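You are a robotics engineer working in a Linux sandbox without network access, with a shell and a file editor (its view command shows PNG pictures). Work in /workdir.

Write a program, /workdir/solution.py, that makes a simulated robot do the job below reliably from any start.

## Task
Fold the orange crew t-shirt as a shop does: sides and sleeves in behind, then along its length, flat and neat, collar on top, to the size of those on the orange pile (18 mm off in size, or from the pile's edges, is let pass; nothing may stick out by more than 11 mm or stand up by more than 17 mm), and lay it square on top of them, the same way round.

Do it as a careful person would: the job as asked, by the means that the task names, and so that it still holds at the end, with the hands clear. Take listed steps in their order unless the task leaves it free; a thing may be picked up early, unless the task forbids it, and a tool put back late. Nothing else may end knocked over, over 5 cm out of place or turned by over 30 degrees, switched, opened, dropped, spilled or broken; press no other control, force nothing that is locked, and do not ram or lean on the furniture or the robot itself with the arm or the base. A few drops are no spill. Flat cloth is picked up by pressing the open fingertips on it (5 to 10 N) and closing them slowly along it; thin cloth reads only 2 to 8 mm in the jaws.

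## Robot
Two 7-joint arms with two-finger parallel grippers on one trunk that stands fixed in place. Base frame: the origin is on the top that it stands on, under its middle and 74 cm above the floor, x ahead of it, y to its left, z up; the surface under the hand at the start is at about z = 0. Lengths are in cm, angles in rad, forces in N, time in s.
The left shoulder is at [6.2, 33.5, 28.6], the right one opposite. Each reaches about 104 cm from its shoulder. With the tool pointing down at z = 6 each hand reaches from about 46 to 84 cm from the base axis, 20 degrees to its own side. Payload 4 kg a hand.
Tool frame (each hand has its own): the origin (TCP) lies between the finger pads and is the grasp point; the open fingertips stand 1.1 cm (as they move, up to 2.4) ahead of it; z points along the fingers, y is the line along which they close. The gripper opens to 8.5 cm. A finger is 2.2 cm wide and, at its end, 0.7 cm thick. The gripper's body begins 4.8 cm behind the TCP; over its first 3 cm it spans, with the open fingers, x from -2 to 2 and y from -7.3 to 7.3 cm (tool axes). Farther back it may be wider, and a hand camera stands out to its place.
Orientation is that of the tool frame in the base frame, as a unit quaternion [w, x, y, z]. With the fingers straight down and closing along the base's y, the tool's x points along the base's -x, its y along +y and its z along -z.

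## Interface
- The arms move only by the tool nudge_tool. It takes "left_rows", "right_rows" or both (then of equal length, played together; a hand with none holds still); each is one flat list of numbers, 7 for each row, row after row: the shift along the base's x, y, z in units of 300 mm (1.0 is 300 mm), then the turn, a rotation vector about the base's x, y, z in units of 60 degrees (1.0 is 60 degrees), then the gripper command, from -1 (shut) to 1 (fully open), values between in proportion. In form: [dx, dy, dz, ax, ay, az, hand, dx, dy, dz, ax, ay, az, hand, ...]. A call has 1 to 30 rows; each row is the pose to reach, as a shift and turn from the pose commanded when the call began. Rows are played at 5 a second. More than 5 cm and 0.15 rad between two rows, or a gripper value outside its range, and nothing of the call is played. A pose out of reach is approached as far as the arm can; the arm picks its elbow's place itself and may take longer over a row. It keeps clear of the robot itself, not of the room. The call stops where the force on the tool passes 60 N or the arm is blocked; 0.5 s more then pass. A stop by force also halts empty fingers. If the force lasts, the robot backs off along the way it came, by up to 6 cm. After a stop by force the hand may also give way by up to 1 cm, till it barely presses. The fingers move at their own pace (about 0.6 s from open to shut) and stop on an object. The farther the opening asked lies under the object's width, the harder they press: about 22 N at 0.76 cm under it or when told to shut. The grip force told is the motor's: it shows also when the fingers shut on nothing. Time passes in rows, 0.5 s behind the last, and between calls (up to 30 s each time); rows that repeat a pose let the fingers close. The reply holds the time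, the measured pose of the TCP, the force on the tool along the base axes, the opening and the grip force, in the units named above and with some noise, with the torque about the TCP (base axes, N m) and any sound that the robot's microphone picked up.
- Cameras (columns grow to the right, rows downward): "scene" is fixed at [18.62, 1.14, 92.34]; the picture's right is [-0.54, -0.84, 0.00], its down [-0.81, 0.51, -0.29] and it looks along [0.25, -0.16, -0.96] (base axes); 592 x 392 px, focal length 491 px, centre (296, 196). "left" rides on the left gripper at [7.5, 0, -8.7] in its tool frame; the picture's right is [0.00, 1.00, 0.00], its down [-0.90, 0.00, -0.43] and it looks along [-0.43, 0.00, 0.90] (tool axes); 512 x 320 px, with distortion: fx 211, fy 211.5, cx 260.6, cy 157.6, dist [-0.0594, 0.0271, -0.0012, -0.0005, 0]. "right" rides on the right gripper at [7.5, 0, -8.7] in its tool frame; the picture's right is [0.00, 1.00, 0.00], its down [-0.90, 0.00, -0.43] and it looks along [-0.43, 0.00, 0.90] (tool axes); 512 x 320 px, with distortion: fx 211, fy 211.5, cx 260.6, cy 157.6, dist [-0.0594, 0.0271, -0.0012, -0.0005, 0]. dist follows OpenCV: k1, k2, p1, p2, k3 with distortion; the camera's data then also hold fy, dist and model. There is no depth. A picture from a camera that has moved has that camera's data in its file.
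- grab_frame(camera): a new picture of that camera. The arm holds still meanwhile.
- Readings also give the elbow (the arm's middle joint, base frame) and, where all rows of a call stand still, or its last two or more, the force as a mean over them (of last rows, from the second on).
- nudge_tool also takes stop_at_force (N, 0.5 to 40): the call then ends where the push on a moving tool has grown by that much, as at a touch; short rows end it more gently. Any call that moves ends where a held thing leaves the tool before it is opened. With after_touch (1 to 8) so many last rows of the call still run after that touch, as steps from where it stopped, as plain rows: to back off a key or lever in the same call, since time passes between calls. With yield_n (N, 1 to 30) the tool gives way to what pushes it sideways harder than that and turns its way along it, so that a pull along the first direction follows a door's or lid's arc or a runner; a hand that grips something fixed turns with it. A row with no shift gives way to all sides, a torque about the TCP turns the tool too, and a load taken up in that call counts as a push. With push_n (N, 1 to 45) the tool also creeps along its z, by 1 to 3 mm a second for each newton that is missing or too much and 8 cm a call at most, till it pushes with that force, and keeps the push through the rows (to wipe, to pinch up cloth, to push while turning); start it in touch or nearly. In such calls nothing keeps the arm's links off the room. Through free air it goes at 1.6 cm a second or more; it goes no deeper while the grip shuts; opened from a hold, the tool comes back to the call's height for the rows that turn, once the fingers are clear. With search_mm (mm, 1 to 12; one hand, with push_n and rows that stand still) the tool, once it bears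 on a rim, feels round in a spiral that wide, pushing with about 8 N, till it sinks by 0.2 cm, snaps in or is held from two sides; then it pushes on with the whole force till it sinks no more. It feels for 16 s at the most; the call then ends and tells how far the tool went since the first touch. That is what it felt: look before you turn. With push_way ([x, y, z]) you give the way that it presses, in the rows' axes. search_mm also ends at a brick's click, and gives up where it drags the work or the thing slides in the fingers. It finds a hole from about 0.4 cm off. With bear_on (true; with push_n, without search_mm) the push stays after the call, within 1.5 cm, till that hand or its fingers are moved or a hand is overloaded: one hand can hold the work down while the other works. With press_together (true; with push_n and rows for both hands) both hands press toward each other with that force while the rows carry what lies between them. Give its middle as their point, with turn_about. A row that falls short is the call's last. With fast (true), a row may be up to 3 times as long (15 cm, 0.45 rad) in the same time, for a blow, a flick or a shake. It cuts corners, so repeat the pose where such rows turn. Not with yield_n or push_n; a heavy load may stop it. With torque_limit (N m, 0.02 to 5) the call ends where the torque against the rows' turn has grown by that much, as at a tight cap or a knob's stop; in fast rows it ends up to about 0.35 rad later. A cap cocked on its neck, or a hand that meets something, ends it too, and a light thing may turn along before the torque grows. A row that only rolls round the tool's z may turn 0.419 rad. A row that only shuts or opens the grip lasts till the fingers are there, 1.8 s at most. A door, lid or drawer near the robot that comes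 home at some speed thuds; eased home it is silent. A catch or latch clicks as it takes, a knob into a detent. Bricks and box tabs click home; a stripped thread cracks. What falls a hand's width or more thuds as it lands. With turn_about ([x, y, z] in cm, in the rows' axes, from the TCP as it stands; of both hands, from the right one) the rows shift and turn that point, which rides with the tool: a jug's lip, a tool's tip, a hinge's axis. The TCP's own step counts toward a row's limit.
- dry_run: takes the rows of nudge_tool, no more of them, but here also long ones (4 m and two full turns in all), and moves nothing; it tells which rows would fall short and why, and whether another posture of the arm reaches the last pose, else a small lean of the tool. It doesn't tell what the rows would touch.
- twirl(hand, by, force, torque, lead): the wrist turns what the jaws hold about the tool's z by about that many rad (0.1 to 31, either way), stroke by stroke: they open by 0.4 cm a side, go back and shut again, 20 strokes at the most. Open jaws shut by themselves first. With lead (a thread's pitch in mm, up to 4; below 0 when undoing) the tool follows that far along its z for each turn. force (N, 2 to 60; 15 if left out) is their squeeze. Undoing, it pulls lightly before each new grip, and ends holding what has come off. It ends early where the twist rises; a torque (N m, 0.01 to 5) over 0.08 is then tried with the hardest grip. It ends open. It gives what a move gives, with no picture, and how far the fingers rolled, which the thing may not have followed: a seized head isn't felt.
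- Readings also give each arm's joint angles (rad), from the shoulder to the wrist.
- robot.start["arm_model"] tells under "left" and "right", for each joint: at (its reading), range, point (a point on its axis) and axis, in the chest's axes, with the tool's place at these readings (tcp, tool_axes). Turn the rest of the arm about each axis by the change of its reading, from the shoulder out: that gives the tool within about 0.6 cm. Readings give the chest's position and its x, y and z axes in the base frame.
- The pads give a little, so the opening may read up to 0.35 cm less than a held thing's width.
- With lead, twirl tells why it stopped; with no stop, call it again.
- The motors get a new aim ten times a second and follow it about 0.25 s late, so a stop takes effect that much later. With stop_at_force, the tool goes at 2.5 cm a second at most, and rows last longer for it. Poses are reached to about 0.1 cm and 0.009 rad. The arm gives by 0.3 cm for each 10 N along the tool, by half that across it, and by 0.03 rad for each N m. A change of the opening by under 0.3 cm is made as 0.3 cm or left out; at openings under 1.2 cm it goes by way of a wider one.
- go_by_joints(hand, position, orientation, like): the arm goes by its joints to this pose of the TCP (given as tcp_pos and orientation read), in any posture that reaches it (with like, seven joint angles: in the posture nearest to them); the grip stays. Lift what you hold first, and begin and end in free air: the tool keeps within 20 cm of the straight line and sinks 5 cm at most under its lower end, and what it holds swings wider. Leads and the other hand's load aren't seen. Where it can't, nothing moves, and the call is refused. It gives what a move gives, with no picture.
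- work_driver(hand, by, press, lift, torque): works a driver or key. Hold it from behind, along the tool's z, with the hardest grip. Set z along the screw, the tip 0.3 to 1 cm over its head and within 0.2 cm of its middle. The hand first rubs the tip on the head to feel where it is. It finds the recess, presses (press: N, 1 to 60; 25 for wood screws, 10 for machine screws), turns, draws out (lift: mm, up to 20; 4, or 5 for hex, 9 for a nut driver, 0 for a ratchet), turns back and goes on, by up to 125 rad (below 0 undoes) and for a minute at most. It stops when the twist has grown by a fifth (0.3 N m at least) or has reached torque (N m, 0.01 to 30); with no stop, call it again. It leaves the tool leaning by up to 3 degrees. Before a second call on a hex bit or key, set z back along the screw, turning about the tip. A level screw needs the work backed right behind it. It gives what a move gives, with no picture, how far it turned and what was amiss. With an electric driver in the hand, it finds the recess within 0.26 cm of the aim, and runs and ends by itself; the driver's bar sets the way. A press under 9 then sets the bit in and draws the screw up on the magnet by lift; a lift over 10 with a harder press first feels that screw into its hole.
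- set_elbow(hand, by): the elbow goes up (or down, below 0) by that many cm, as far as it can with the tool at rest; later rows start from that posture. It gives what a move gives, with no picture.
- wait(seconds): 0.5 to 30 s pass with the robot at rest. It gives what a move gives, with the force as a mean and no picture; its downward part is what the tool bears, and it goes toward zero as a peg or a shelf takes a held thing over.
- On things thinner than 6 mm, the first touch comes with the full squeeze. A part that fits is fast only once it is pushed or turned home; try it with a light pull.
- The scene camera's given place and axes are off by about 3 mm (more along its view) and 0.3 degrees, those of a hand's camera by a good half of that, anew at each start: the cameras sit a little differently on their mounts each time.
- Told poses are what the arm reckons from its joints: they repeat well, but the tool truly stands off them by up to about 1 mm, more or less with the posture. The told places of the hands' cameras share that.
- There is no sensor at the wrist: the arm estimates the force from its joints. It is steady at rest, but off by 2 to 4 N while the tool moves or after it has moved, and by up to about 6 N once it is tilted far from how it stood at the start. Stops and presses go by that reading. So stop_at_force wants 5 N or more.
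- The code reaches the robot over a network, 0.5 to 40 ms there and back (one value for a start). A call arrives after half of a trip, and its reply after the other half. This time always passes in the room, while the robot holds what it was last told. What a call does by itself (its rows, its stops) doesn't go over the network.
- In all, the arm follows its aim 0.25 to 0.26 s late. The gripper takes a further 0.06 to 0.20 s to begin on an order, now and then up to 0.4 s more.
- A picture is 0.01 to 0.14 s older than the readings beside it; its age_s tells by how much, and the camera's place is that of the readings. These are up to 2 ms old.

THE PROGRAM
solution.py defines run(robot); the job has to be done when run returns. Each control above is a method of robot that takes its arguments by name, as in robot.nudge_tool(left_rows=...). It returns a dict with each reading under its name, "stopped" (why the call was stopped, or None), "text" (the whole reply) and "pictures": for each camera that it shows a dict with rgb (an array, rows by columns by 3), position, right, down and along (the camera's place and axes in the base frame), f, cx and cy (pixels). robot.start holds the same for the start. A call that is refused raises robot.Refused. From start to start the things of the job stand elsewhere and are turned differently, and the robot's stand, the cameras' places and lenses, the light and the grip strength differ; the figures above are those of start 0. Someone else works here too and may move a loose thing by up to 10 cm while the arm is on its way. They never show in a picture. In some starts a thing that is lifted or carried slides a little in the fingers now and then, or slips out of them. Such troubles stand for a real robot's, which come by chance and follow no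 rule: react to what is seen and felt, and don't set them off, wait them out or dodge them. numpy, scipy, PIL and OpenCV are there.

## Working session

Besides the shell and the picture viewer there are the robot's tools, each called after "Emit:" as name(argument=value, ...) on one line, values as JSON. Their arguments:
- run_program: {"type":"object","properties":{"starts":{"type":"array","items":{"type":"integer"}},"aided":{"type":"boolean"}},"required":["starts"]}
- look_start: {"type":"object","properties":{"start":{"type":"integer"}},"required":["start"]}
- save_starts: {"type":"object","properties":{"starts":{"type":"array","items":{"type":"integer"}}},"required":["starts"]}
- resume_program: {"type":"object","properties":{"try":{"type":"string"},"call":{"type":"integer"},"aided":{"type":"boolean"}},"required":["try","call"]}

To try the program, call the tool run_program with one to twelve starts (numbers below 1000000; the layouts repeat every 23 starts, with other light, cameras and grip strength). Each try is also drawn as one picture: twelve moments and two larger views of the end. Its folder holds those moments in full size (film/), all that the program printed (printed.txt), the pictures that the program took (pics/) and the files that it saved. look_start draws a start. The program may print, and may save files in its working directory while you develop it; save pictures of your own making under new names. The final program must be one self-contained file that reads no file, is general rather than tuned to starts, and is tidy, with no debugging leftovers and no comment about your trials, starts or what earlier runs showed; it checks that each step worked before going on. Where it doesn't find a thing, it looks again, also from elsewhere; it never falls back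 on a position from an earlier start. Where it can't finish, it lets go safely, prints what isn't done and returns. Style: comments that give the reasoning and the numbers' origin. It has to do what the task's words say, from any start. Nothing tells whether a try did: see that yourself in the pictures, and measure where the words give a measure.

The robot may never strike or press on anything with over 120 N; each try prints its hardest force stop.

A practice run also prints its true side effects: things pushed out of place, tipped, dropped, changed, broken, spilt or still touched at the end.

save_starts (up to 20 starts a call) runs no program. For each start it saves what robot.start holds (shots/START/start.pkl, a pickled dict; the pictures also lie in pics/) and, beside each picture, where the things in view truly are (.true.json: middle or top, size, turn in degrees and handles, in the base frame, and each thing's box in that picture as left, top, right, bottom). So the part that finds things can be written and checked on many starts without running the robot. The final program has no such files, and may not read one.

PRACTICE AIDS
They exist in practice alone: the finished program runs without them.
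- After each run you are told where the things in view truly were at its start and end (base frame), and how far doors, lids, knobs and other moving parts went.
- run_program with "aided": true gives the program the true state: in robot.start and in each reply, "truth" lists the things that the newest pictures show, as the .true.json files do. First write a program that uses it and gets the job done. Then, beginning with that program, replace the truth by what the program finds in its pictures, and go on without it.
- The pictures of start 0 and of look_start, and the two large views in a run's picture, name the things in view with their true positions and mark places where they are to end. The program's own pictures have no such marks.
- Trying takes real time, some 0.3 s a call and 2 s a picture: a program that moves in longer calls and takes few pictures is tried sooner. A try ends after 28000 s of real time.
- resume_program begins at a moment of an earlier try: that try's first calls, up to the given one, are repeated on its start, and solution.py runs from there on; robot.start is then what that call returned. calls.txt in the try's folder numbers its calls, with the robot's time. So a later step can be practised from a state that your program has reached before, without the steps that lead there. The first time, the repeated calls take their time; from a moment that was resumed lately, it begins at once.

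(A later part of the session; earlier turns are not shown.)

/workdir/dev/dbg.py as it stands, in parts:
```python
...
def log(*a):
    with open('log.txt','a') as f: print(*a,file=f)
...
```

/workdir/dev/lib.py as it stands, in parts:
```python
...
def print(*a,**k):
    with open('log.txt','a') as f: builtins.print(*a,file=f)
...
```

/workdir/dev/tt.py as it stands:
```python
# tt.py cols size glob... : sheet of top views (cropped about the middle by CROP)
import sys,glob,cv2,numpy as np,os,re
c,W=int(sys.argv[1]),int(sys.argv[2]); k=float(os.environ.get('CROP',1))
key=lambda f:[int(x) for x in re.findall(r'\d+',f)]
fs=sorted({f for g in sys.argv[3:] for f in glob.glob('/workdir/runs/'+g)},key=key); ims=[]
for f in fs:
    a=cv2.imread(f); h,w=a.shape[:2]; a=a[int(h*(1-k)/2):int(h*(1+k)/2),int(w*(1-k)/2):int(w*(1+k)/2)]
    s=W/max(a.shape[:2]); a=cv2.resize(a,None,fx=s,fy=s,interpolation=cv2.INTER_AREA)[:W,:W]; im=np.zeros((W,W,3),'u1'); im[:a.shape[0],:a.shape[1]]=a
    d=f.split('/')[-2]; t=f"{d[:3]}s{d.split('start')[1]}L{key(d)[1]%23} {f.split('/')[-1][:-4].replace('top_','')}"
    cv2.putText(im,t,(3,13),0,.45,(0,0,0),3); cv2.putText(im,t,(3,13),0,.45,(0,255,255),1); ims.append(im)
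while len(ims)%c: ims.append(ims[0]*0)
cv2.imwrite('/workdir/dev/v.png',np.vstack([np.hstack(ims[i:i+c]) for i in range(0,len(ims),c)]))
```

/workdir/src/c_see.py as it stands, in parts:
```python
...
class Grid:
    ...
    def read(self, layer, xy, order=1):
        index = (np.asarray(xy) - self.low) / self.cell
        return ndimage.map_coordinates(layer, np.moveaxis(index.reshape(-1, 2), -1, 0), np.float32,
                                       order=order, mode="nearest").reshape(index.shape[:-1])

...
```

View /workdir/dev/v.png

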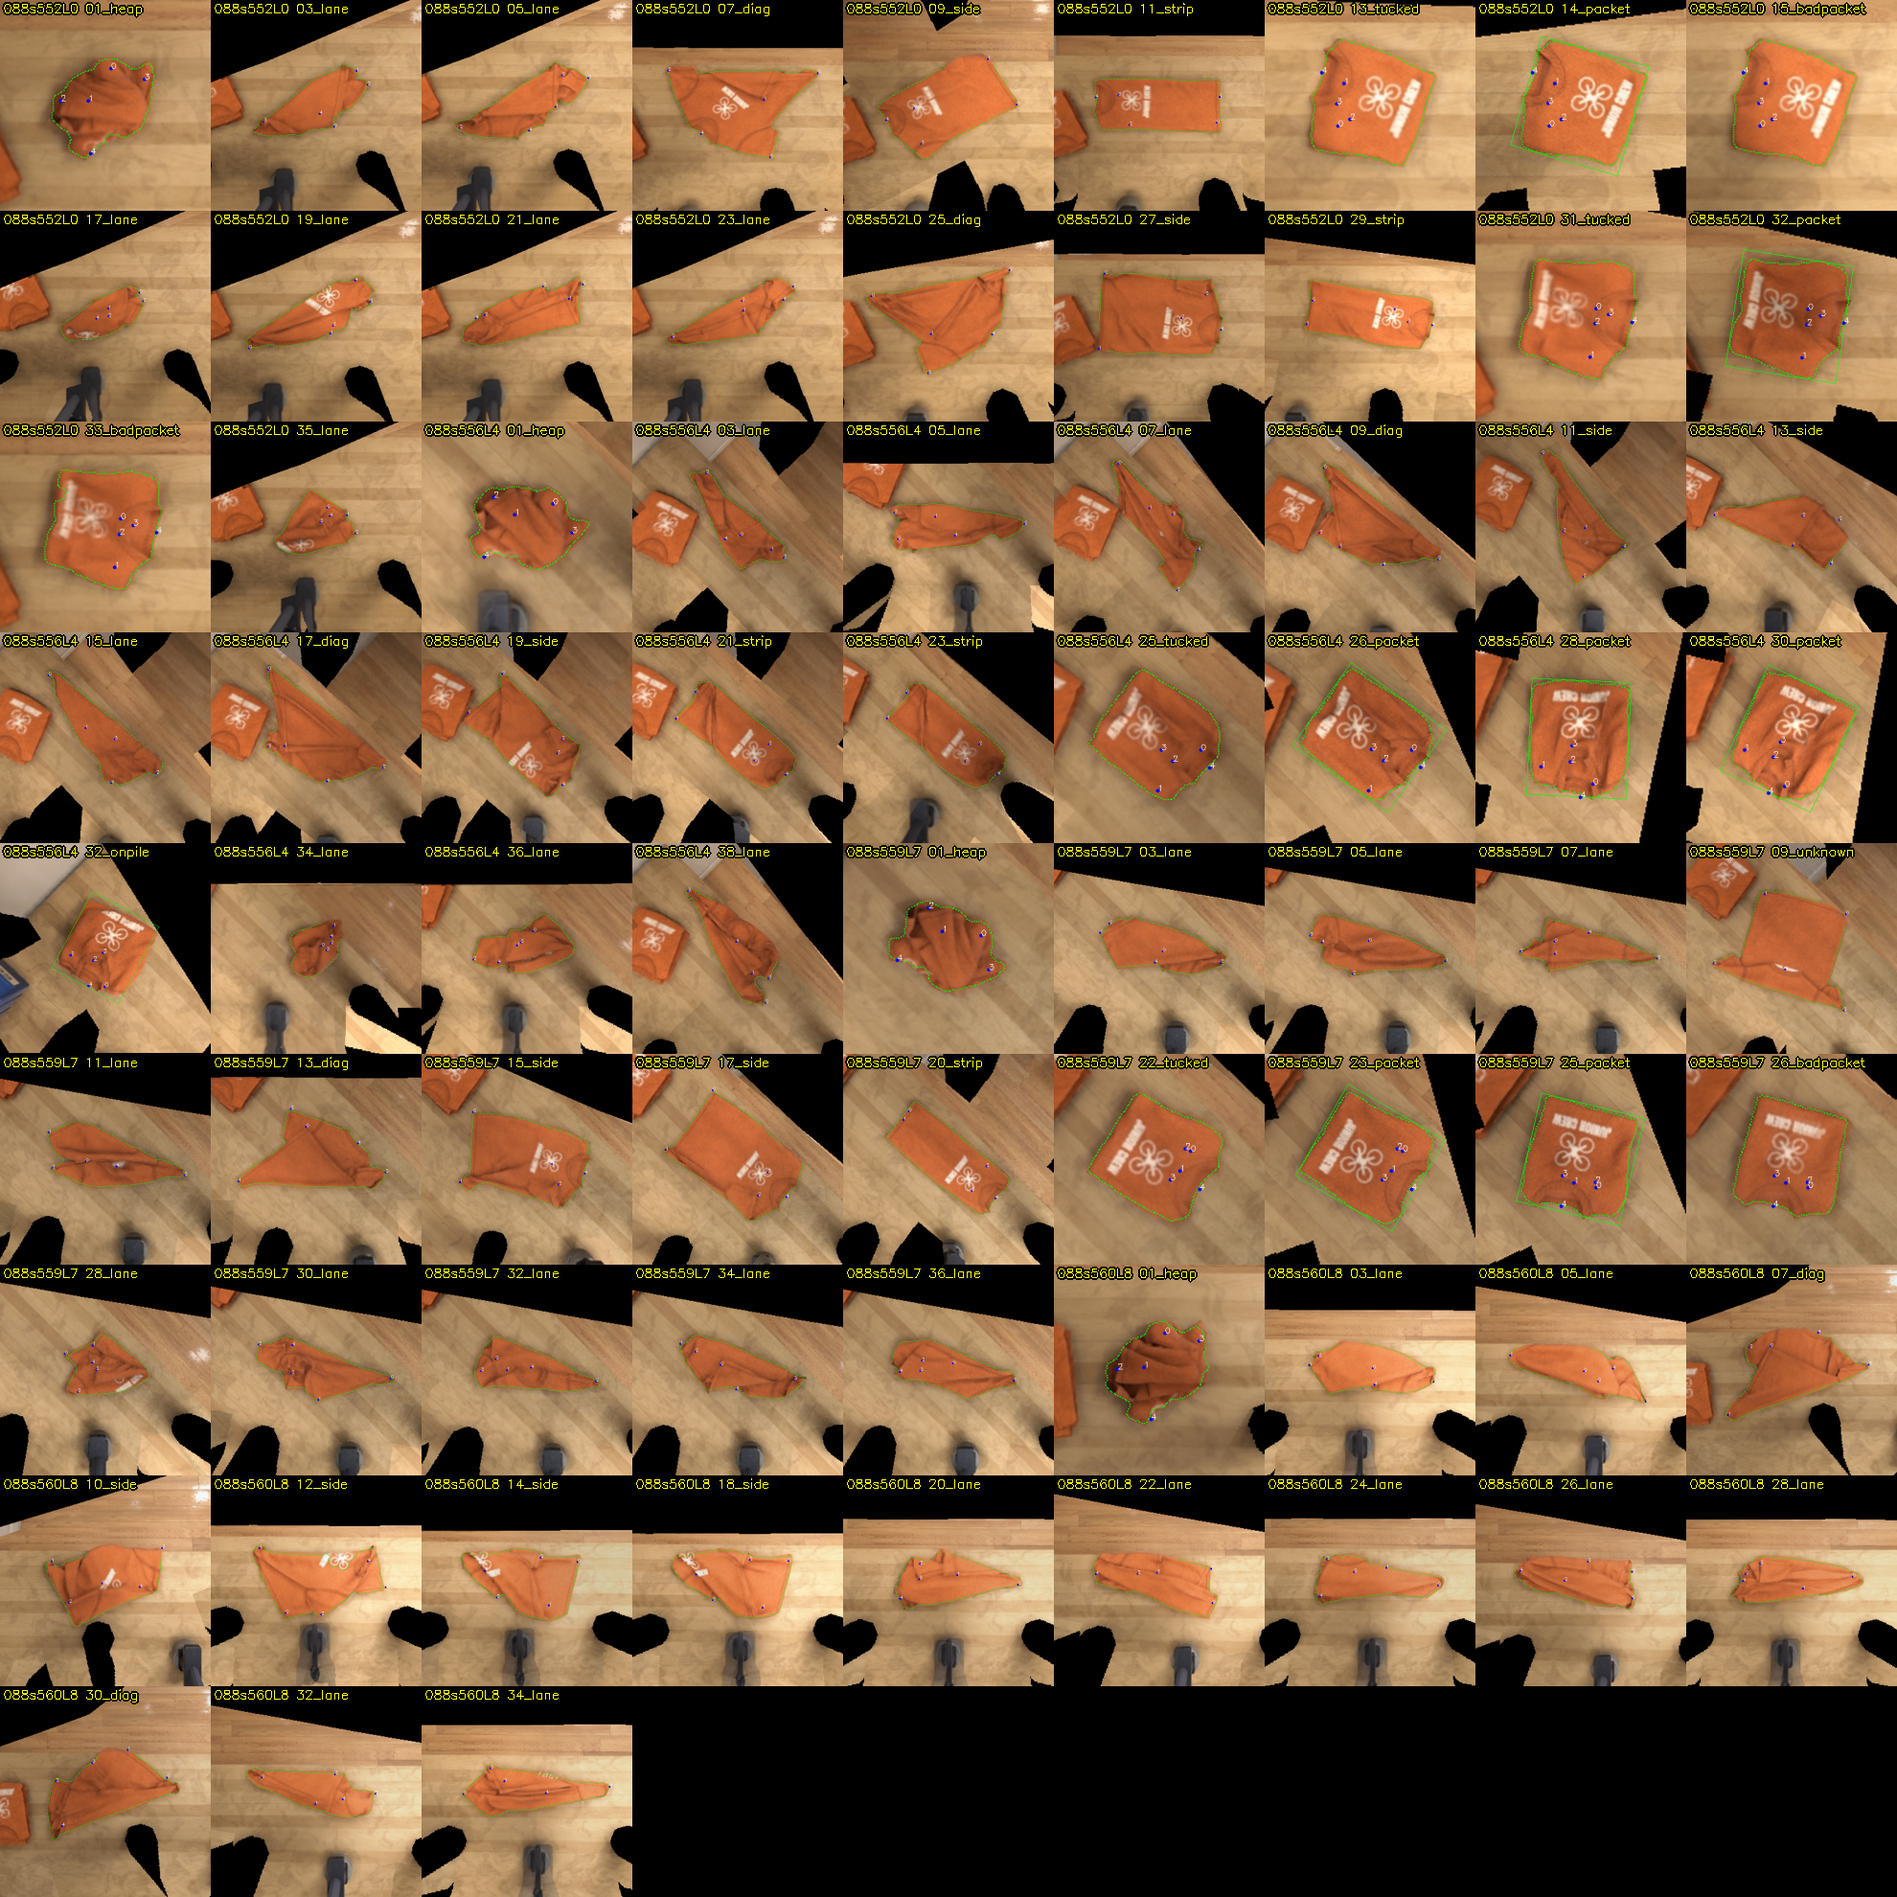

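```bash
cd /workdir; python3 dev/tt.py 9 215 '088_start56[47]/top_*' '088_start57[03]/top_*'; cp dev/v.png dev/v1.png; CROP=0.55 python3 dev/tt.py 3 500 '088*/top_*onpile*'; grep -h "Trouble" -B3 runs/088*/log.txt | cut -c1-250
```

```text
#261 nudge  t=579.6 real=2 l:[51.1, 43.4, 18.1] F[0.1, 0.7, -2.6] o8.53 
#262 go_by  t=585.4 real=4 l:[56.0, 37.3, 17.4] F[0.4, 0.8, -0.4] o8.53 
#263 nudge  t=589.4 real=30 l:[41.6, 41.2, 11.9] F[1.6, 1.2, 0.4] o2.96 stopped in row 18 (left hand): the held thing left the tool; the commanded pose is now the measured one
NOTE Trouble stopped in row 18 (left hand): the held thing left the tool; the commanded pose is now the measured one cpu 109
--
#67 nudge  t=179.9 real=6 l:[76.5, 38.7, 37.9] F[-0.9, -0.7, -0.5] o0.4 r:[58.7, -10.0, 38.0] F[2.3, 2.5, -0.4] o0.35 
#68 nudge  t=180.6 real=7 l:[76.6, 39.2, 38.0] F[-1.7, -4.0, -2.0] o0.4 r:[58.5, -10.5, 38.0] F[2.4, 3.4, -0.8] o0.35 
#69 nudge  t=184.8 real=44 l:[38.9, 52.1, 3.5] F[-1.9, -1.9, -1.3] o0.4 r:[21.2, 3.6, 3.4] F[0.7, 2.7, 0.7] o0.33 stopped in row 14 (left hand): the arm was blocked (upper arm on something outside); the commanded pose is now
NOTE Trouble stopped in row 14 (left hand): the arm was blocked (upper arm on something outside); the commanded pose is now the measured one cpu 107
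--
#56 nudge  t=143.4 real=6 l:[81.1, 35.0, 38.0] F[-2.6, -4.1, -0.8] o0.31 r:[52.4, -14.8, 38.0] F[0.3, 1.4, -2.1] o0.4 
#57 nudge  t=144.1 real=6 l:[81.4, 35.5, 38.0] F[-2.9, -5.0, 0.0] o0.31 r:[52.0, -15.2, 38.1] F[1.5, 1.8, -1.8] o0.4 
#58 nudge  t=148.6 real=45 l:[46.3, 54.5, 3.5] F[-2.9, -2.2, 0.9] o0.28 r:[17.7, 5.1, 3.6] F[-0.4, 0.9, 0.6] o0.4 stopped in row 14 (left hand): the arm was blocked (upper arm on something outside); the commanded pose is now
NOTE Trouble stopped in row 14 (left hand): the arm was blocked (upper arm on something outside); the commanded pose is now the measured one cpu 102
--
#203 go_by  t=468.8 real=7 r:[20.6, 39.6, 11.2] F[0.3, 0.0, -1.0] o8.53 
#204 pic[42] right  [[25.4, 21.4, 5.4], [31.1, -8.3, 1.7], [27.9, 29.8, 3.5], [20.5, 32.0, 0.2]] [18.3, 36.6, 0.3] 0.31 5.8
#205 nudge  t=470.0 real=2 r:[20.7, 39.6, 7.7] F[-1.4, 0.3, -1.1] o4.96 
NOTE Trouble the pose was not reached cpu 110
--
#265 go_by  t=616.4 real=3 r:[27.6, 17.4, 11.0] F[-1.9, 1.8, 2.2] o8.53 
#266 pic[55] right  [[30.2, 8.4, 0.2], [32.1, -19.3, 1.1], [27.1, 18.6, 0.8], [65.3, 24.6, 0.6]] [52.9, 25.4, 4.4] 0.54 5.3
#267 pic[56] left  [[30.2, 8.4, 0.2], [32.1, -19.3, 1.1], [27.1, 18.6, 0.8], [65.3, 24.6, 0.6]] [52.9, 25.4, 4.4] 0.54 5.3
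NOTE Trouble the cloth is no longer where it was seen cpu 118
```

View /workdir/dev/v1.png

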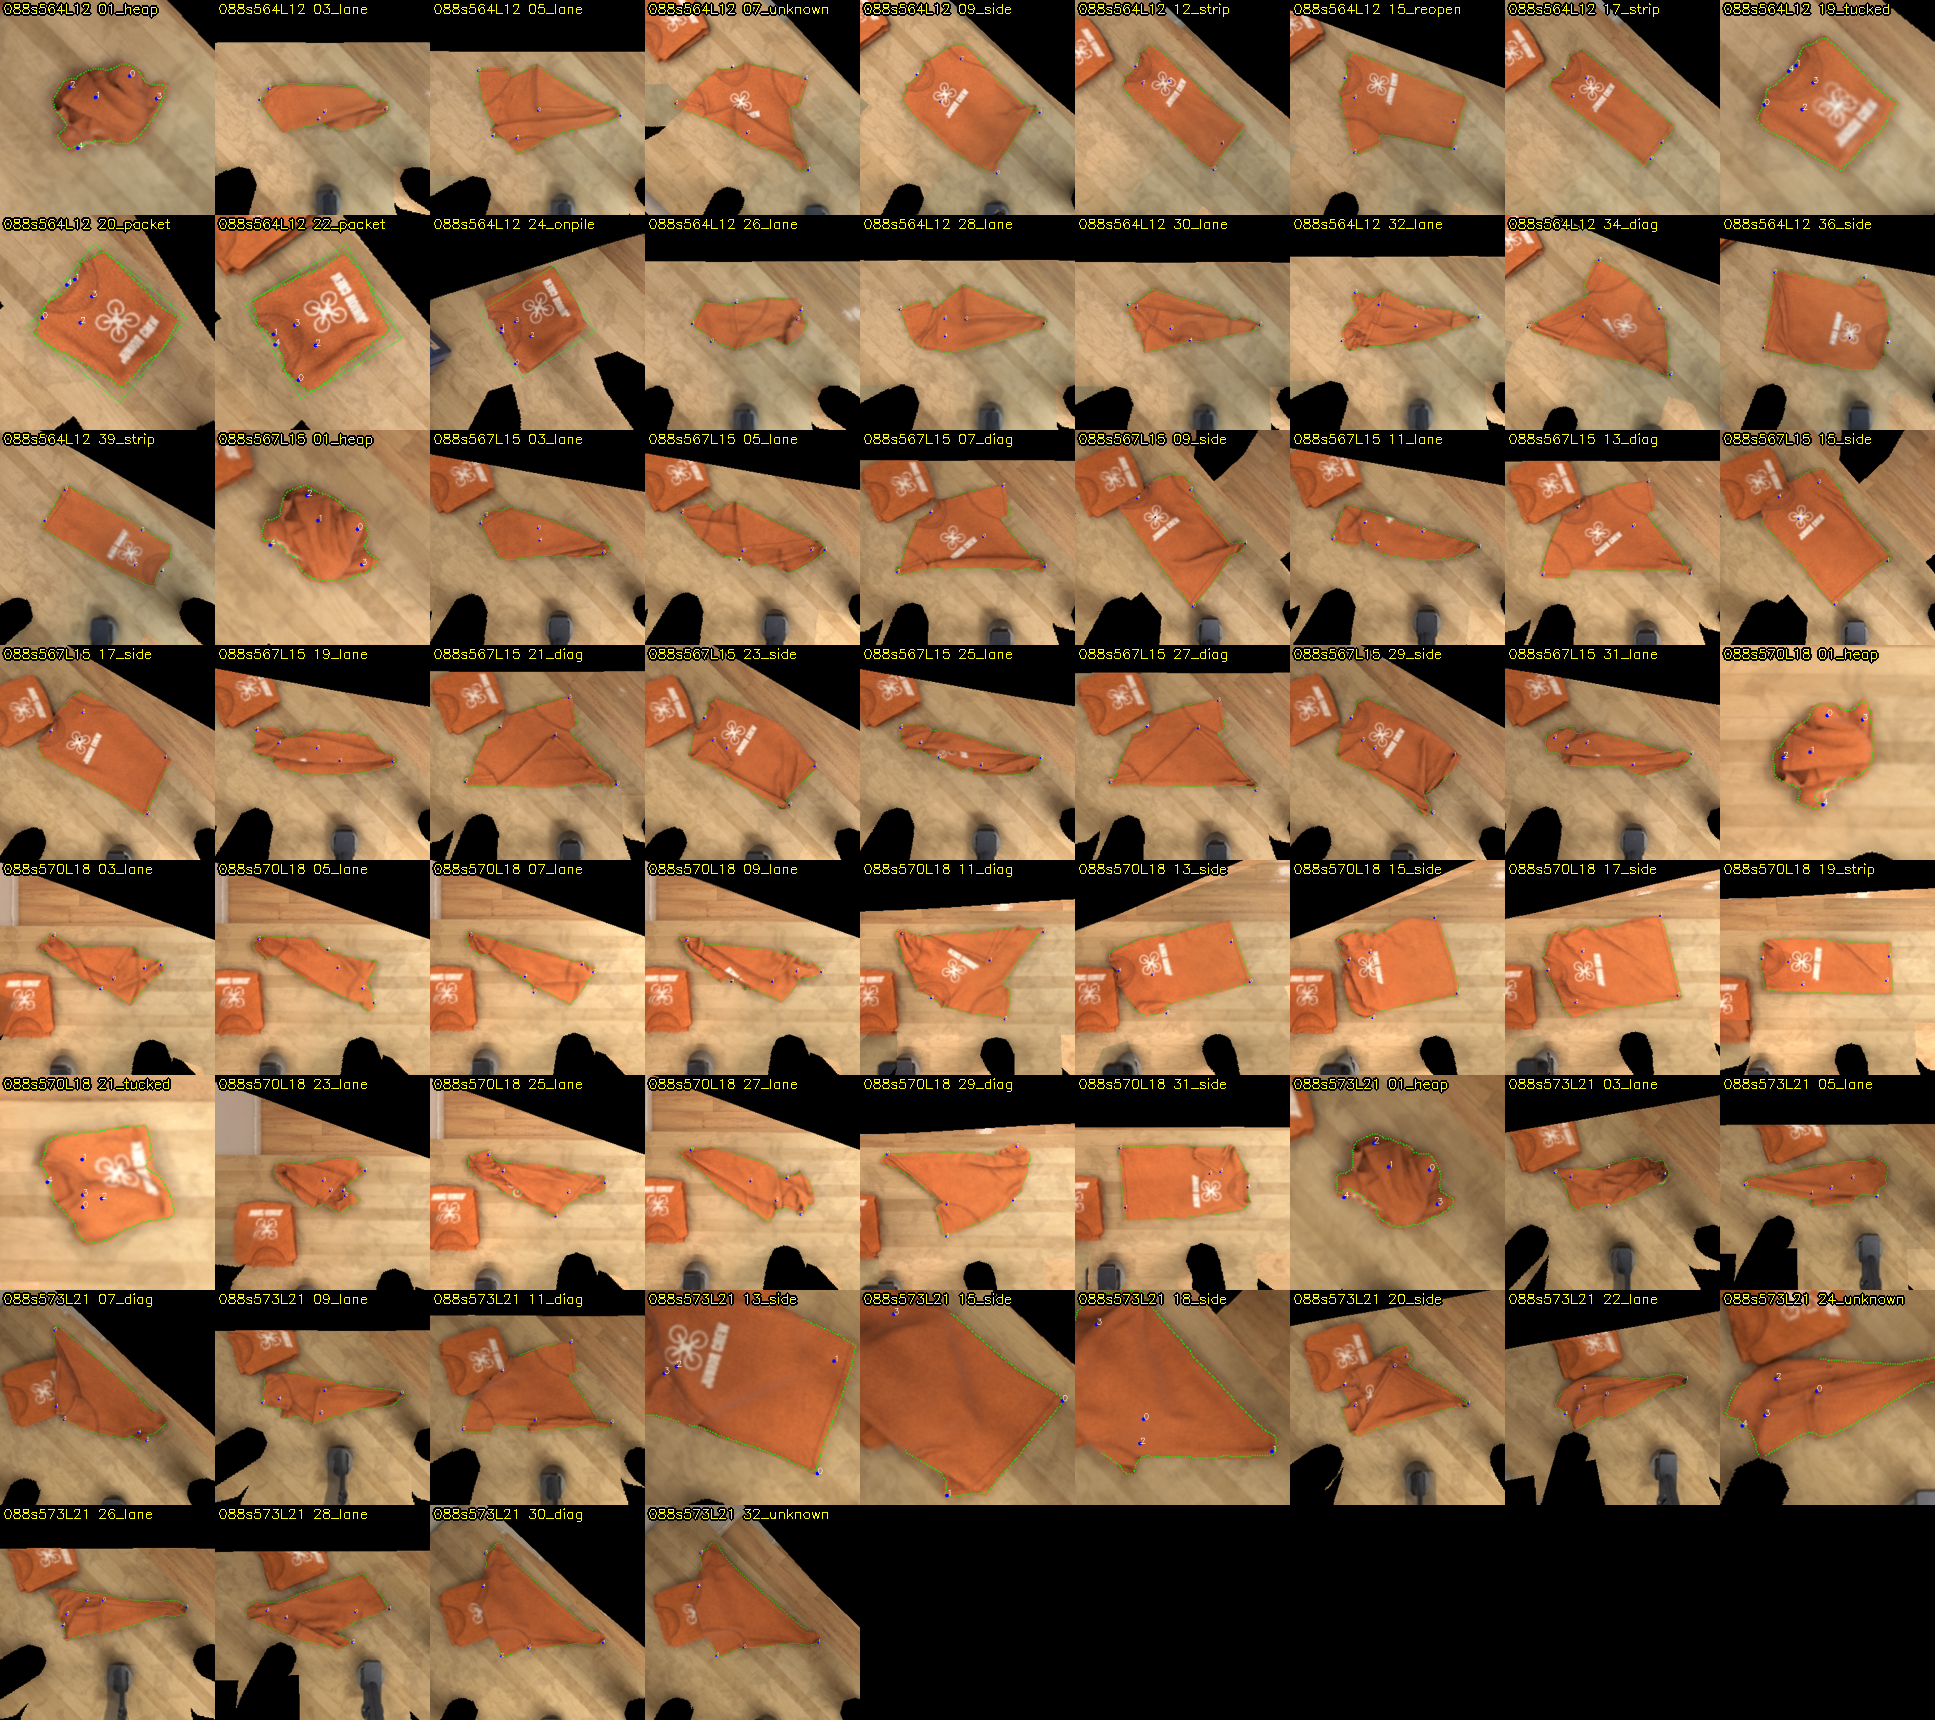

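View /workdir/dev/v.png

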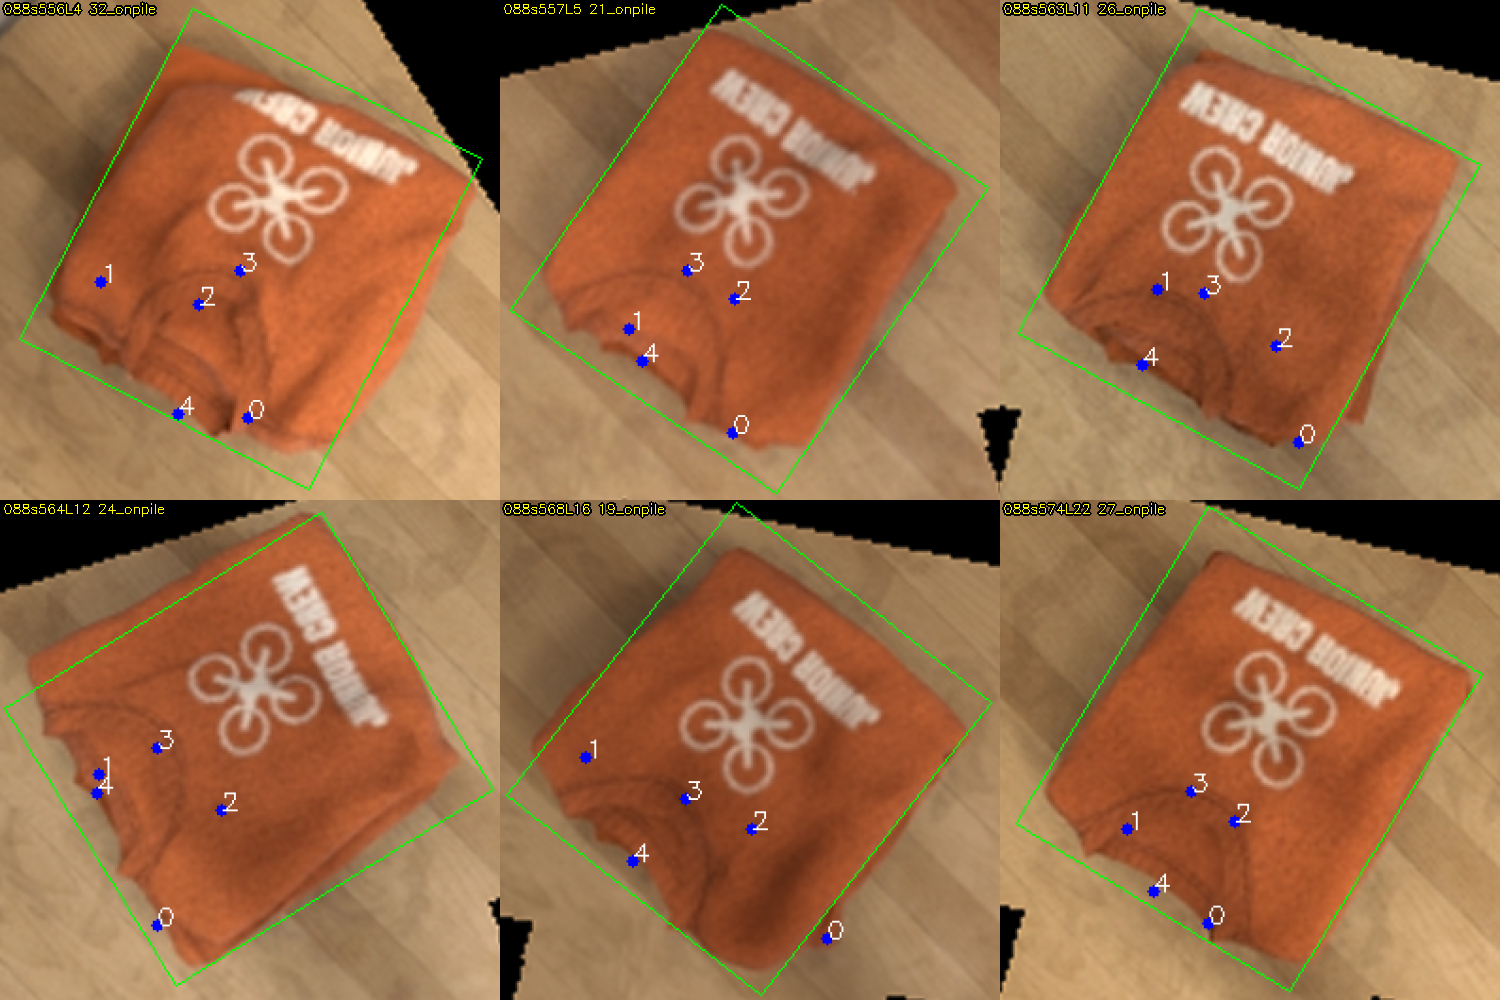

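```bash
cd /workdir; cat > dev/t36.py <<'E'
import glob,re,sys,numpy as np,ast
for d in sorted(x for p in sys.argv[1:] for x in glob.glob('/workdir/runs/'+p)):
    L=open(d+'/log.txt').read().split('\n')
    for i,l in enumerate(L):
        if l.startswith('NOTE tuck'):
            m=re.match(r"NOTE tuck (\[.*?\]) (\[.*?\]) (-?\d+) (\d+) ([\d.]+)",l); o=np.array(eval(m[2])); a=np.radians(float(m[3])); e=np.array([[np.cos(a),np.sin(a)],[-np.sin(a),np.cos(a)]])
            pre=[x for x in L[:i] if ' pic[' in x][-1]; j=next(k for k in range(i,len(L)) if L[k].startswith('SEE')); post=[x for x in L[:j] if ' pic[' in x][-1]
            def P(x):
                m2=re.search(r"(\[\[.*\]\]) (\[.*\]) ([\d.]+) ([\d.]+)",x); p=np.array(eval(m2[1])+[eval(m2[2])]); return np.c_[(p[:,:2]-o)@e.T,p[:,2]].round(1),m2[4]
            a0,_=P(pre); a1,top=P(post); op=[re.findall(r' o([\d.]+)',x) for x in L[i:j] if 'nudge' in x]
            pk=[x for x in L[j:j+8] if x.startswith('NOTE packet')]
            call=re.match(r'#(\d+)',pre)[1]
            print(d[14:],'@',call,'lead',m[4],'cost',m[5],'open',op[-2],'top',top,pk[0][12:95] if pk else '')
            print('    before',a0[:4].tolist()); lead=int(m[4]); fold=24.2-lead-24
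            print('    after ',(a1-[fold,0,0]).round(1).tolist())
E
python3 dev/t36.py '080*' '088*'; ls dev/exp1[0-9].py; cat dev/setup.py | head -40
```

```text
dev/exp10.py
dev/exp11.py
dev/exp12.py
dev/exp13.py
dev/exp14.py
dev/exp15.py
dev/exp16.py
dev/exp17.py
dev/exp18.py
dev/exp19.py
def resumed(robot):
    import sys; sys.path.insert(0,'/workdir/dev'); from sim import LAY
    j=Job(robot); g,b=j.rig,j.bench; a,d,end,px,py,pa,hx,hy=LAY[start_no()%23]; b.normal=heading(a); b.along=left_of(b.normal); b.offset=d
    g.walls=[(-b.normal,80-d),(b.along,end),(-b.along,70)]; taken=np.zeros(b.grid.shape,bool)
    for n,o in g.walls: taken|=b.grid.xy@n>o
    for f in (*b.columns,(0,0)): taken|=norm(b.grid.xy-f)<6
    b.clearance=b.grid.depth(~taken); b.pile=Slab((px,py),heading(pa),(24.1,21.5),4.1); b.learn=lambda p:None
    g.grip={h:g.opening(h) if g.opening(h)>1 else 0. for h in HANDS}
    return j
def corners(j): return np.array(j.rig.robot.truth['shirt']['own_corners'])[:,:2]Traceback (most recent call last):
  File "/workdir/dev/t36.py", line 7, in <module>
    pre=[x for x in L[:i] if ' pic[' in x][-1]; j=next(k for k in range(i,len(L)) if L[k].startswith('SEE')); post=[x for x in L[:j] if ' pic[' in x][-1]
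                                                  ~~~~^^^^^^^^^^^^^^^^^^^^^^^^^^^^^^^^^^^^^^^^^^^^^^^^^^^^^^
StopIteration
```

```bash
cd /workdir; sed -i "s/j=next(k for k in range(i,len(L)) if L\[k\].startswith('SEE'));/j=next((k for k in range(i,len(L)) if L[k].startswith('SEE')),None)\n            if j is None: continue\n            pass;/" dev/t36.py; python3 dev/t36.py '080*' '088*'; grep -n "lead\|tuck" dev/exp1[0-6].py | head -40
```

```text
080_start531 @ 107 lead 18 cost 0.97 open ['4.0', '4.0'] top 3.9 [28.2, -10.2] -120 [24.6, 21.9] 0.0 0.91 [-0.4, 0.4] 2.7 0.89 cpu 109
    before [[0.1, 7.3, 0.2], [-0.5, -1.7, 0.8], [36.1, 6.7, 0.3], [36.5, 0.1, 0.5]]
    after  [[18.9, 7.5, 0.9], [19.4, -2.5, 0.3], [13.1, 3.4, 1.2], [12.1, -1.6, 0.8], [20.0, 0.5, 1.1]]
080_start539 @ 106 lead 11 cost 1.08 open ['4.0', '4.04'] top 4.2 [32.9, -9.9] -123 [24.3, 22.5] -0.0 0.93 [-1.9, -0.9] 2.5 0.88 cpu 111
    before [[1.1, 5.6, 0.2], [0.7, -5.0, 0.2], [36.8, 1.4, 0.6], [36.0, -6.4, 0.1]]
    after  [[16.8, 4.8, 0.2], [14.8, -6.1, 0.2], [12.0, 0.6, 2.6], [12.4, -2.6, 1.0], [19.3, 0.2, 0.3]]
080_start548 @ 109 lead 18 cost 0.68 open ['4.0', '4.05'] top 4.2 [38.5, -36.9] -102 [24.6, 25.2] 0.3 0.92 [0.1, 2.0] 3.0 0.87 cpu 123
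    before [[-0.2, 10.1, 0.2], [1.4, -1.2, 0.2], [37.5, 0.1, 0.1], [33.6, -3.7, 0.1]]
    after  [[14.6, 6.9, 0.1], [16.7, -4.6, 0.3], [11.9, -4.1, 0.9], [9.8, -1.6, 0.5], [18.2, -5.2, 0.3]]
088_start552 @ 105 lead 18 cost 0.97 open ['3.99', '4.03'] top 3.8 [40.7, -47.1] -106 [23.3, 23.7] 0.2 0.93 [-0.6, 2.7] -7.7 0.89 cpu 120
    before [[1.2, 6.1, 0.2], [0.3, -3.7, 0.2], [34.2, 8.2, 0.1], [38.9, -2.9, 1.1]]
    after  [[11.8, 2.2, 0.2], [10.9, -6.7, 0.1], [9.4, 0.7, 0.9], [12.2, -2.5, 2.1], [15.6, -8.8, 0.2]]
088_start552 @ 244 lead 11 cost 1.08 open ['3.99', '3.99'] top 4.2 [43.4, -1.9] 81 [23.2, 24.6] -0.0 0.91 [-0.4, -1.5] -2.6 0.84 cpu 134
    before [[1.7, 1.9, 0.6], [0.9, -7.4, 0.1], [33.0, 4.1, 0.1], [38.7, 0.1, 0.1]]
    after  [[12.6, 1.8, 0.1], [13.2, -8.3, 0.1], [13.0, -1.3, 1.0], [15.4, 1.0, 2.2], [20.5, 0.3, 0.2]]
088_start556 @ 211 lead 4 cost 3.25 open ['3.99', '4.03'] top 4.9 [40.7, 6.4] 55 [24.5, 21.2] 0.1 0.88 [0.6, -0.2] 2.9 0.9 cpu 105
    before [[0.2, 2.8, 0.8], [0.8, -9.4, 0.2], [34.0, 5.5, 0.1], [34.0, -2.5, 1.0]]
    after  [[16.9, 4.2, 0.3], [15.4, -8.1, 0.1], [13.8, -1.4, 0.8], [10.4, -1.1, 1.6], [20.7, 2.6, 0.2]]
088_start557 @ 108 lead 18 cost 0.51 open ['4.06', '4.06'] top 4.1 [29.0, -4.9] -119 [24.2, 20.6] 0.1 0.91 [-1.0, 1.7] -1.6 0.89 cpu 108
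    before [[-0.1, 3.9, 0.2], [1.3, 0.6, 0.2], [36.4, 6.9, 0.1], [37.4, 0.1, 0.5]]
    after  [[18.3, 4.7, 0.2], [19.9, -1.4, 0.3], [12.3, 2.3, 0.5], [13.2, -1.3, 0.9], [20.1, 0.6, 0.6]]
088_start559 @ 179 lead 11 cost 0.91 open ['4.05', '4.05'] top 3.6 [53.7, 20.6] 60 [23.3, 22.1] -0.0 0.93 [-1.3, 1.5] -1.1 0.89 cpu 120
    before [[0.5, 4.4, 0.2], [1.0, 0.6, 0.2], [36.5, 7.4, 0.2], [38.2, -3.3, 0.5]]
    after  [[11.9, 6.8, 0.1], [12.8, 2.2, 0.1], [10.7, 6.5, 1.6], [12.5, -0.5, 3.1], [18.5, 1.9, 0.2]]
088_start563 @ 156 lead 4 cost 1.8 open ['4.03', '4.03'] top 3.7 [37.8, 18.3] 61 [23.6, 22.0] 0.3 0.92 [-2.3, 1.4] 1.5 0.88 cpu 121
    before [[0.9, 5.9, 0.2], [1.5, -4.1, 0.2], [36.6, 8.1, 0.1], [38.8, -0.6, 0.5]]
    after  [[13.6, 6.6, 0.1], [16.4, -5.3, 0.2], [13.5, 3.8, 2.4], [13.9, -2.0, 2.7], [19.2, -2.2, 0.2]]
088_start564 @ 146 lead 18 cost 0.45 open ['4.0', '4.03'] top 3.9 [32.2, -9.5] -129 [24.3, 22.3] 0.1 0.91 [-1.1, 1.7] -1.2 0.86 cpu 110
    before [[-0.1, 6.1, 0.2], [0.5, -1.1, 0.2], [37.3, 6.4, 0.1], [37.4, -2.2, 0.5]]
    after  [[19.4, 8.1, 1.3], [19.3, -2.1, 0.9], [12.7, 4.0, 0.5], [14.4, -1.6, 1.1], [19.8, -0.3, 0.9]]
088_start568 @ 107 lead 11 cost 2.12 open ['3.96', '4.07'] top 4.3 [26.6, 3.9] -108 [23.6, 22.1] 0.1 0.92 [-1.7, 0.6] -0.2 0.88 cpu 114
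    before [[0.8, 4.8, 0.2], [1.3, -5.9, 0.2], [37.2, 1.1, 0.5], [35.7, -6.1, 0.1]]
    after  [[12.4, 6.4, 0.1], [13.7, -5.9, 0.1], [12.3, 4.1, 1.9], [13.6, -0.7, 1.4], [19.4, 1.8, 0.2]]
088_start570 @ 178 lead 11 cost 2.11 open ['4.03', '3.97'] top 4.9 
    before [[2.1, 4.5, 0.9], [1.5, -4.6, 0.2], [33.3, 7.1, 0.1], [38.8, -1.3, 0.5]]
    after  [[11.4, 7.4, 0.3], [11.9, -2.3, 0.1], [7.6, 5.6, 0.8], [11.5, 4.9, 1.5], [18.8, 2.6, 0.2]]
088_start574 @ 177 lead 18 cost 0.35 open ['4.03', '4.03'] top 4.8 [58.2, 20.4] 47 [24.4, 20.8] 0.1 0.92 [-0.7, -0.4] 1.0 0.91 cpu 115
    before [[1.2, 0.6, 0.2], [0.7, -3.9, 0.2], [38.2, -1.5, 0.5], [37.2, -7.0, 0.1]]
    after  [[18.4, 4.0, 1.0], [19.2, -2.1, 0.5], [12.8, 2.0, 0.9], [12.7, -0.9, 0.6], [19.9, 2.4, 0.5]]
dev/exp10.py:22:def tuck(j,c,y0,pts=((9,15),(18,22),(28,17),(39,7)),w=8.,lean=15,zl=4.2,xs=(7.3,-7.3),roll=0):
dev/exp10.py:28:def strip_and_tuck(j,v,**k):
dev/exp10.py:31:    tuck(j,np.mean(W[2]),(lo+hi)/2-.4,**k)
dev/exp10.py:35:def tuck2(j,c,y0,path,w=8.,xs=(7.,-7.)):
dev/exp10.py:54:    tuck2(j,37.15,18.7,P,*([6.,(6.3,-6.3)] if v=='d' else []))
```

```bash
cd /workdir; for s in 552 570 564; do echo == $s; grep -A9 "NOTE tuck" runs/088_start$s/log.txt | cut -c1-210 | grep -v go_by; done; CROP=0.9 python3 dev/tt.py 4 450 '088_start552/top_{11}*' '088_start552/top_11*' '088_start552/top_14*' '088_start552/top_29*' '088_start552/top_32*' '088_start570/top_19*' '088_start570/top_21*' '088_start556/top_23*' '088_start556/top_26*'
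```

```text
== 552
NOTE tuck ['right', 'left'] [38.9, -34.8] 88 18 0.97 cpu 119
#109 nudge  t=259.8 real=9 l:[47.1, -10.8, 2.3] F[-0.4, -0.8, 1.8] o7.03 r:[32.9, -10.3, 2.1] F[1.7, 0.7, 8.1] o7.12 
#110 nudge  t=261.6 real=29 l:[47.4, -10.8, 3.0] F[-0.8, 0.8, 4.4] o0.8 r:[32.9, -10.3, 2.9] F[0.4, -1.8, 9.5] o0.61 
#111 nudge  t=265.5 real=59 l:[45.0, -52.7, 4.1] F[-0.8, -0.6, 2.5] o0.71 r:[31.7, -52.3, 4.2] F[0.3, 1.4, 1.2] o0.61 
#112 nudge  t=266.6 real=16 l:[45.0, -53.7, 4.6] F[1.1, 0.2, 2.9] o3.97 r:[31.7, -53.3, 4.6] F[0.9, 1.4, -0.2] o4.03 
#113 nudge  t=267.5 real=12 l:[44.9, -56.7, 5.7] F[1.2, -0.3, 2.6] o3.99 r:[31.6, -56.3, 5.7] F[0.0, 2.7, 0.2] o4.03 
#114 nudge  t=268.8 real=14 l:[44.9, -56.7, 14.0] F[-0.7, -0.7, 1.8] o8.53 r:[31.6, -56.3, 14.1] F[-2.5, 1.0, -3.0] o8.53 
--
NOTE tuck ['right', 'left'] [43.4, -3.6] -100 11 1.08 cpu 133
#247 nudge  t=555.3 real=7 l:[32.3, -26.3, 2.2] F[-0.7, 0.0, 5.2] o7.08 r:[46.1, -28.8, 2.2] F[-1.1, -0.8, 5.7] o7.03 
#248 nudge  t=557.2 real=24 l:[32.4, -26.4, 3.0] F[-1.4, -1.1, 5.6] o0.71 r:[46.4, -28.8, 3.0] F[-1.4, -0.1, 8.6] o0.8 
#249 nudge  t=561.5 real=44 l:[38.8, 8.0, 4.2] F[-0.2, -0.9, 0.5] o0.71 r:[52.0, 5.6, 4.2] F[-0.6, -0.7, 1.9] o0.76 
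#250 nudge  t=563.4 real=14 l:[38.9, 9.1, 4.5] F[0.2, -0.1, 1.4] o3.99 r:[52.1, 6.7, 4.6] F[-0.9, -1.7, 1.7] o3.99 
#251 nudge  t=564.1 real=5 l:[39.5, 12.0, 5.7] F[-0.9, -1.9, 0.5] o3.99 r:[52.6, 9.6, 5.6] F[-1.6, -0.7, 0.1] o3.99 
#252 nudge  t=565.2 real=3 l:[39.5, 12.1, 14.1] F[0.4, -0.2, -0.5] o8.53 r:[52.7, 9.6, 14.0] F[-1.3, 1.6, -0.7] o8.53 
== 570
NOTE tuck ['left', 'right'] [39.3, -48.7] 88 11 2.11 cpu 123
#182 nudge  t=400.7 real=10 l:[33.8, -23.6, 2.1] F[0.3, 1.5, 3.7] o7.04 r:[47.6, -24.1, 2.3] F[-2.4, -0.4, 8.0] o7.07 
#183 nudge  t=402.6 real=24 l:[33.9, -23.7, 2.9] F[0.5, -0.5, 4.0] o0.81 r:[48.0, -24.0, 3.0] F[-0.6, -0.4, 7.1] o0.78 
#184 nudge  t=406.1 real=60 l:[32.2, -58.6, 4.5] F[-0.4, 0.4, 1.3] o0.78 r:[45.6, -59.0, 4.3] F[-1.0, 0.9, 2.0] o0.71 
#185 nudge  t=407.2 real=14 l:[32.1, -59.5, 4.6] F[-0.5, 1.2, 1.6] o4.0 r:[45.5, -60.1, 4.6] F[-0.2, 1.4, -0.3] o3.97 
#186 nudge  t=408.2 real=12 l:[32.1, -62.5, 5.7] F[-1.7, 0.2, 1.1] o4.03 r:[45.4, -63.0, 5.7] F[0.8, 1.6, 0.7] o3.97 
#187 nudge  t=409.4 real=10 l:[31.8, -62.4, 13.4] F[-1.1, 0.3, -0.3] o8.49 r:[45.4, -63.0, 14.0] F[-0.4, 0.7, -0.9] o8.49 
== 564
NOTE tuck ['left', 'right'] [38.6, -2.7] 51 18 0.45 cpu 109
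#149 nudge  t=332.8 real=9 l:[48.1, 20.4, 2.3] F[-0.7, -1.4, 7.2] o7.04 r:[59.0, 11.8, 2.2] F[-1.1, 0.3, 4.8] o7.04 
#150 nudge  t=334.8 real=27 l:[48.0, 20.4, 3.0] F[0.2, -3.1, 9.3] o0.68 r:[59.1, 11.8, 3.1] F[1.2, 0.6, 4.6] o0.81 
#151 nudge  t=338.7 real=44 l:[22.0, -12.6, 4.2] F[-0.1, -0.6, 1.1] o0.68 r:[32.5, -21.0, 4.2] F[-1.0, 0.8, 0.3] o0.78 
#152 nudge  t=339.9 real=10 l:[21.5, -13.4, 4.6] F[0.3, 0.1, -1.2] o4.0 r:[31.8, -21.7, 4.6] F[0.3, 0.6, -0.4] o4.03 
#153 nudge  t=340.7 real=8 l:[19.5, -15.7, 5.7] F[-1.0, 0.1, -0.5] o4.0 r:[30.0, -24.1, 5.7] F[0.4, -0.5, 0.4] o4.03 
#154 nudge  t=341.6 real=4 l:[19.5, -15.7, 14.0] F[-0.6, -1.1, 0.1] o8.49 r:[30.0, -24.1, 14.0] F[-0.3, 0.6, -0.2] o8.53 
--
NOTE tuck ['right', 'left'] [45.5, 19.6] -119 18 0.37 cpu 123
#313 nudge  t=687.3 real=6 l:[27.9, 2.0, 2.1] F[-0.8, -0.4, 7.4] o7.07 r:[39.7, -4.6, 2.2] F[-0.3, -0.4, 8.8] o7.07 
#314 nudge  t=688.9 real=10 l:[27.9, 2.0, 2.9] F[-0.6, -1.9, 8.1] o0.87 r:[39.9, -4.5, 3.0] F[0.8, 0.9, 8.1] o1.21 
#315 nudge  t=693.4 real=32 l:[48.4, 38.6, 4.2] F[-0.6, -2.4, -0.1] o0.68 r:[60.2, 32.0, 4.2] F[-2.0, 0.4, 0.5] o0.71 
#316 nudge  t=695.3 real=12 l:[48.9, 39.5, 4.6] F[-0.5, -2.3, 0.2] o4.0 r:[60.6, 32.9, 4.6] F[-0.3, -0.2, -0.8] o3.97 
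#317 nudge  t=696.2 real=6 l:[50.4, 42.2, 5.8] F[-0.8, -2.4, 0.0] o4.0 r:[62.1, 35.5, 5.7] F[-1.4, 0.0, 0.9] o3.97 
#318 nudge  t=697.9 real=7 l:[50.4, 42.1, 14.0] F[-0.1, -2.3, -0.8] o8.53 r:[62.1, 35.5, 13.9] F[0.2, 0.5, 0.1] o8.49 
```

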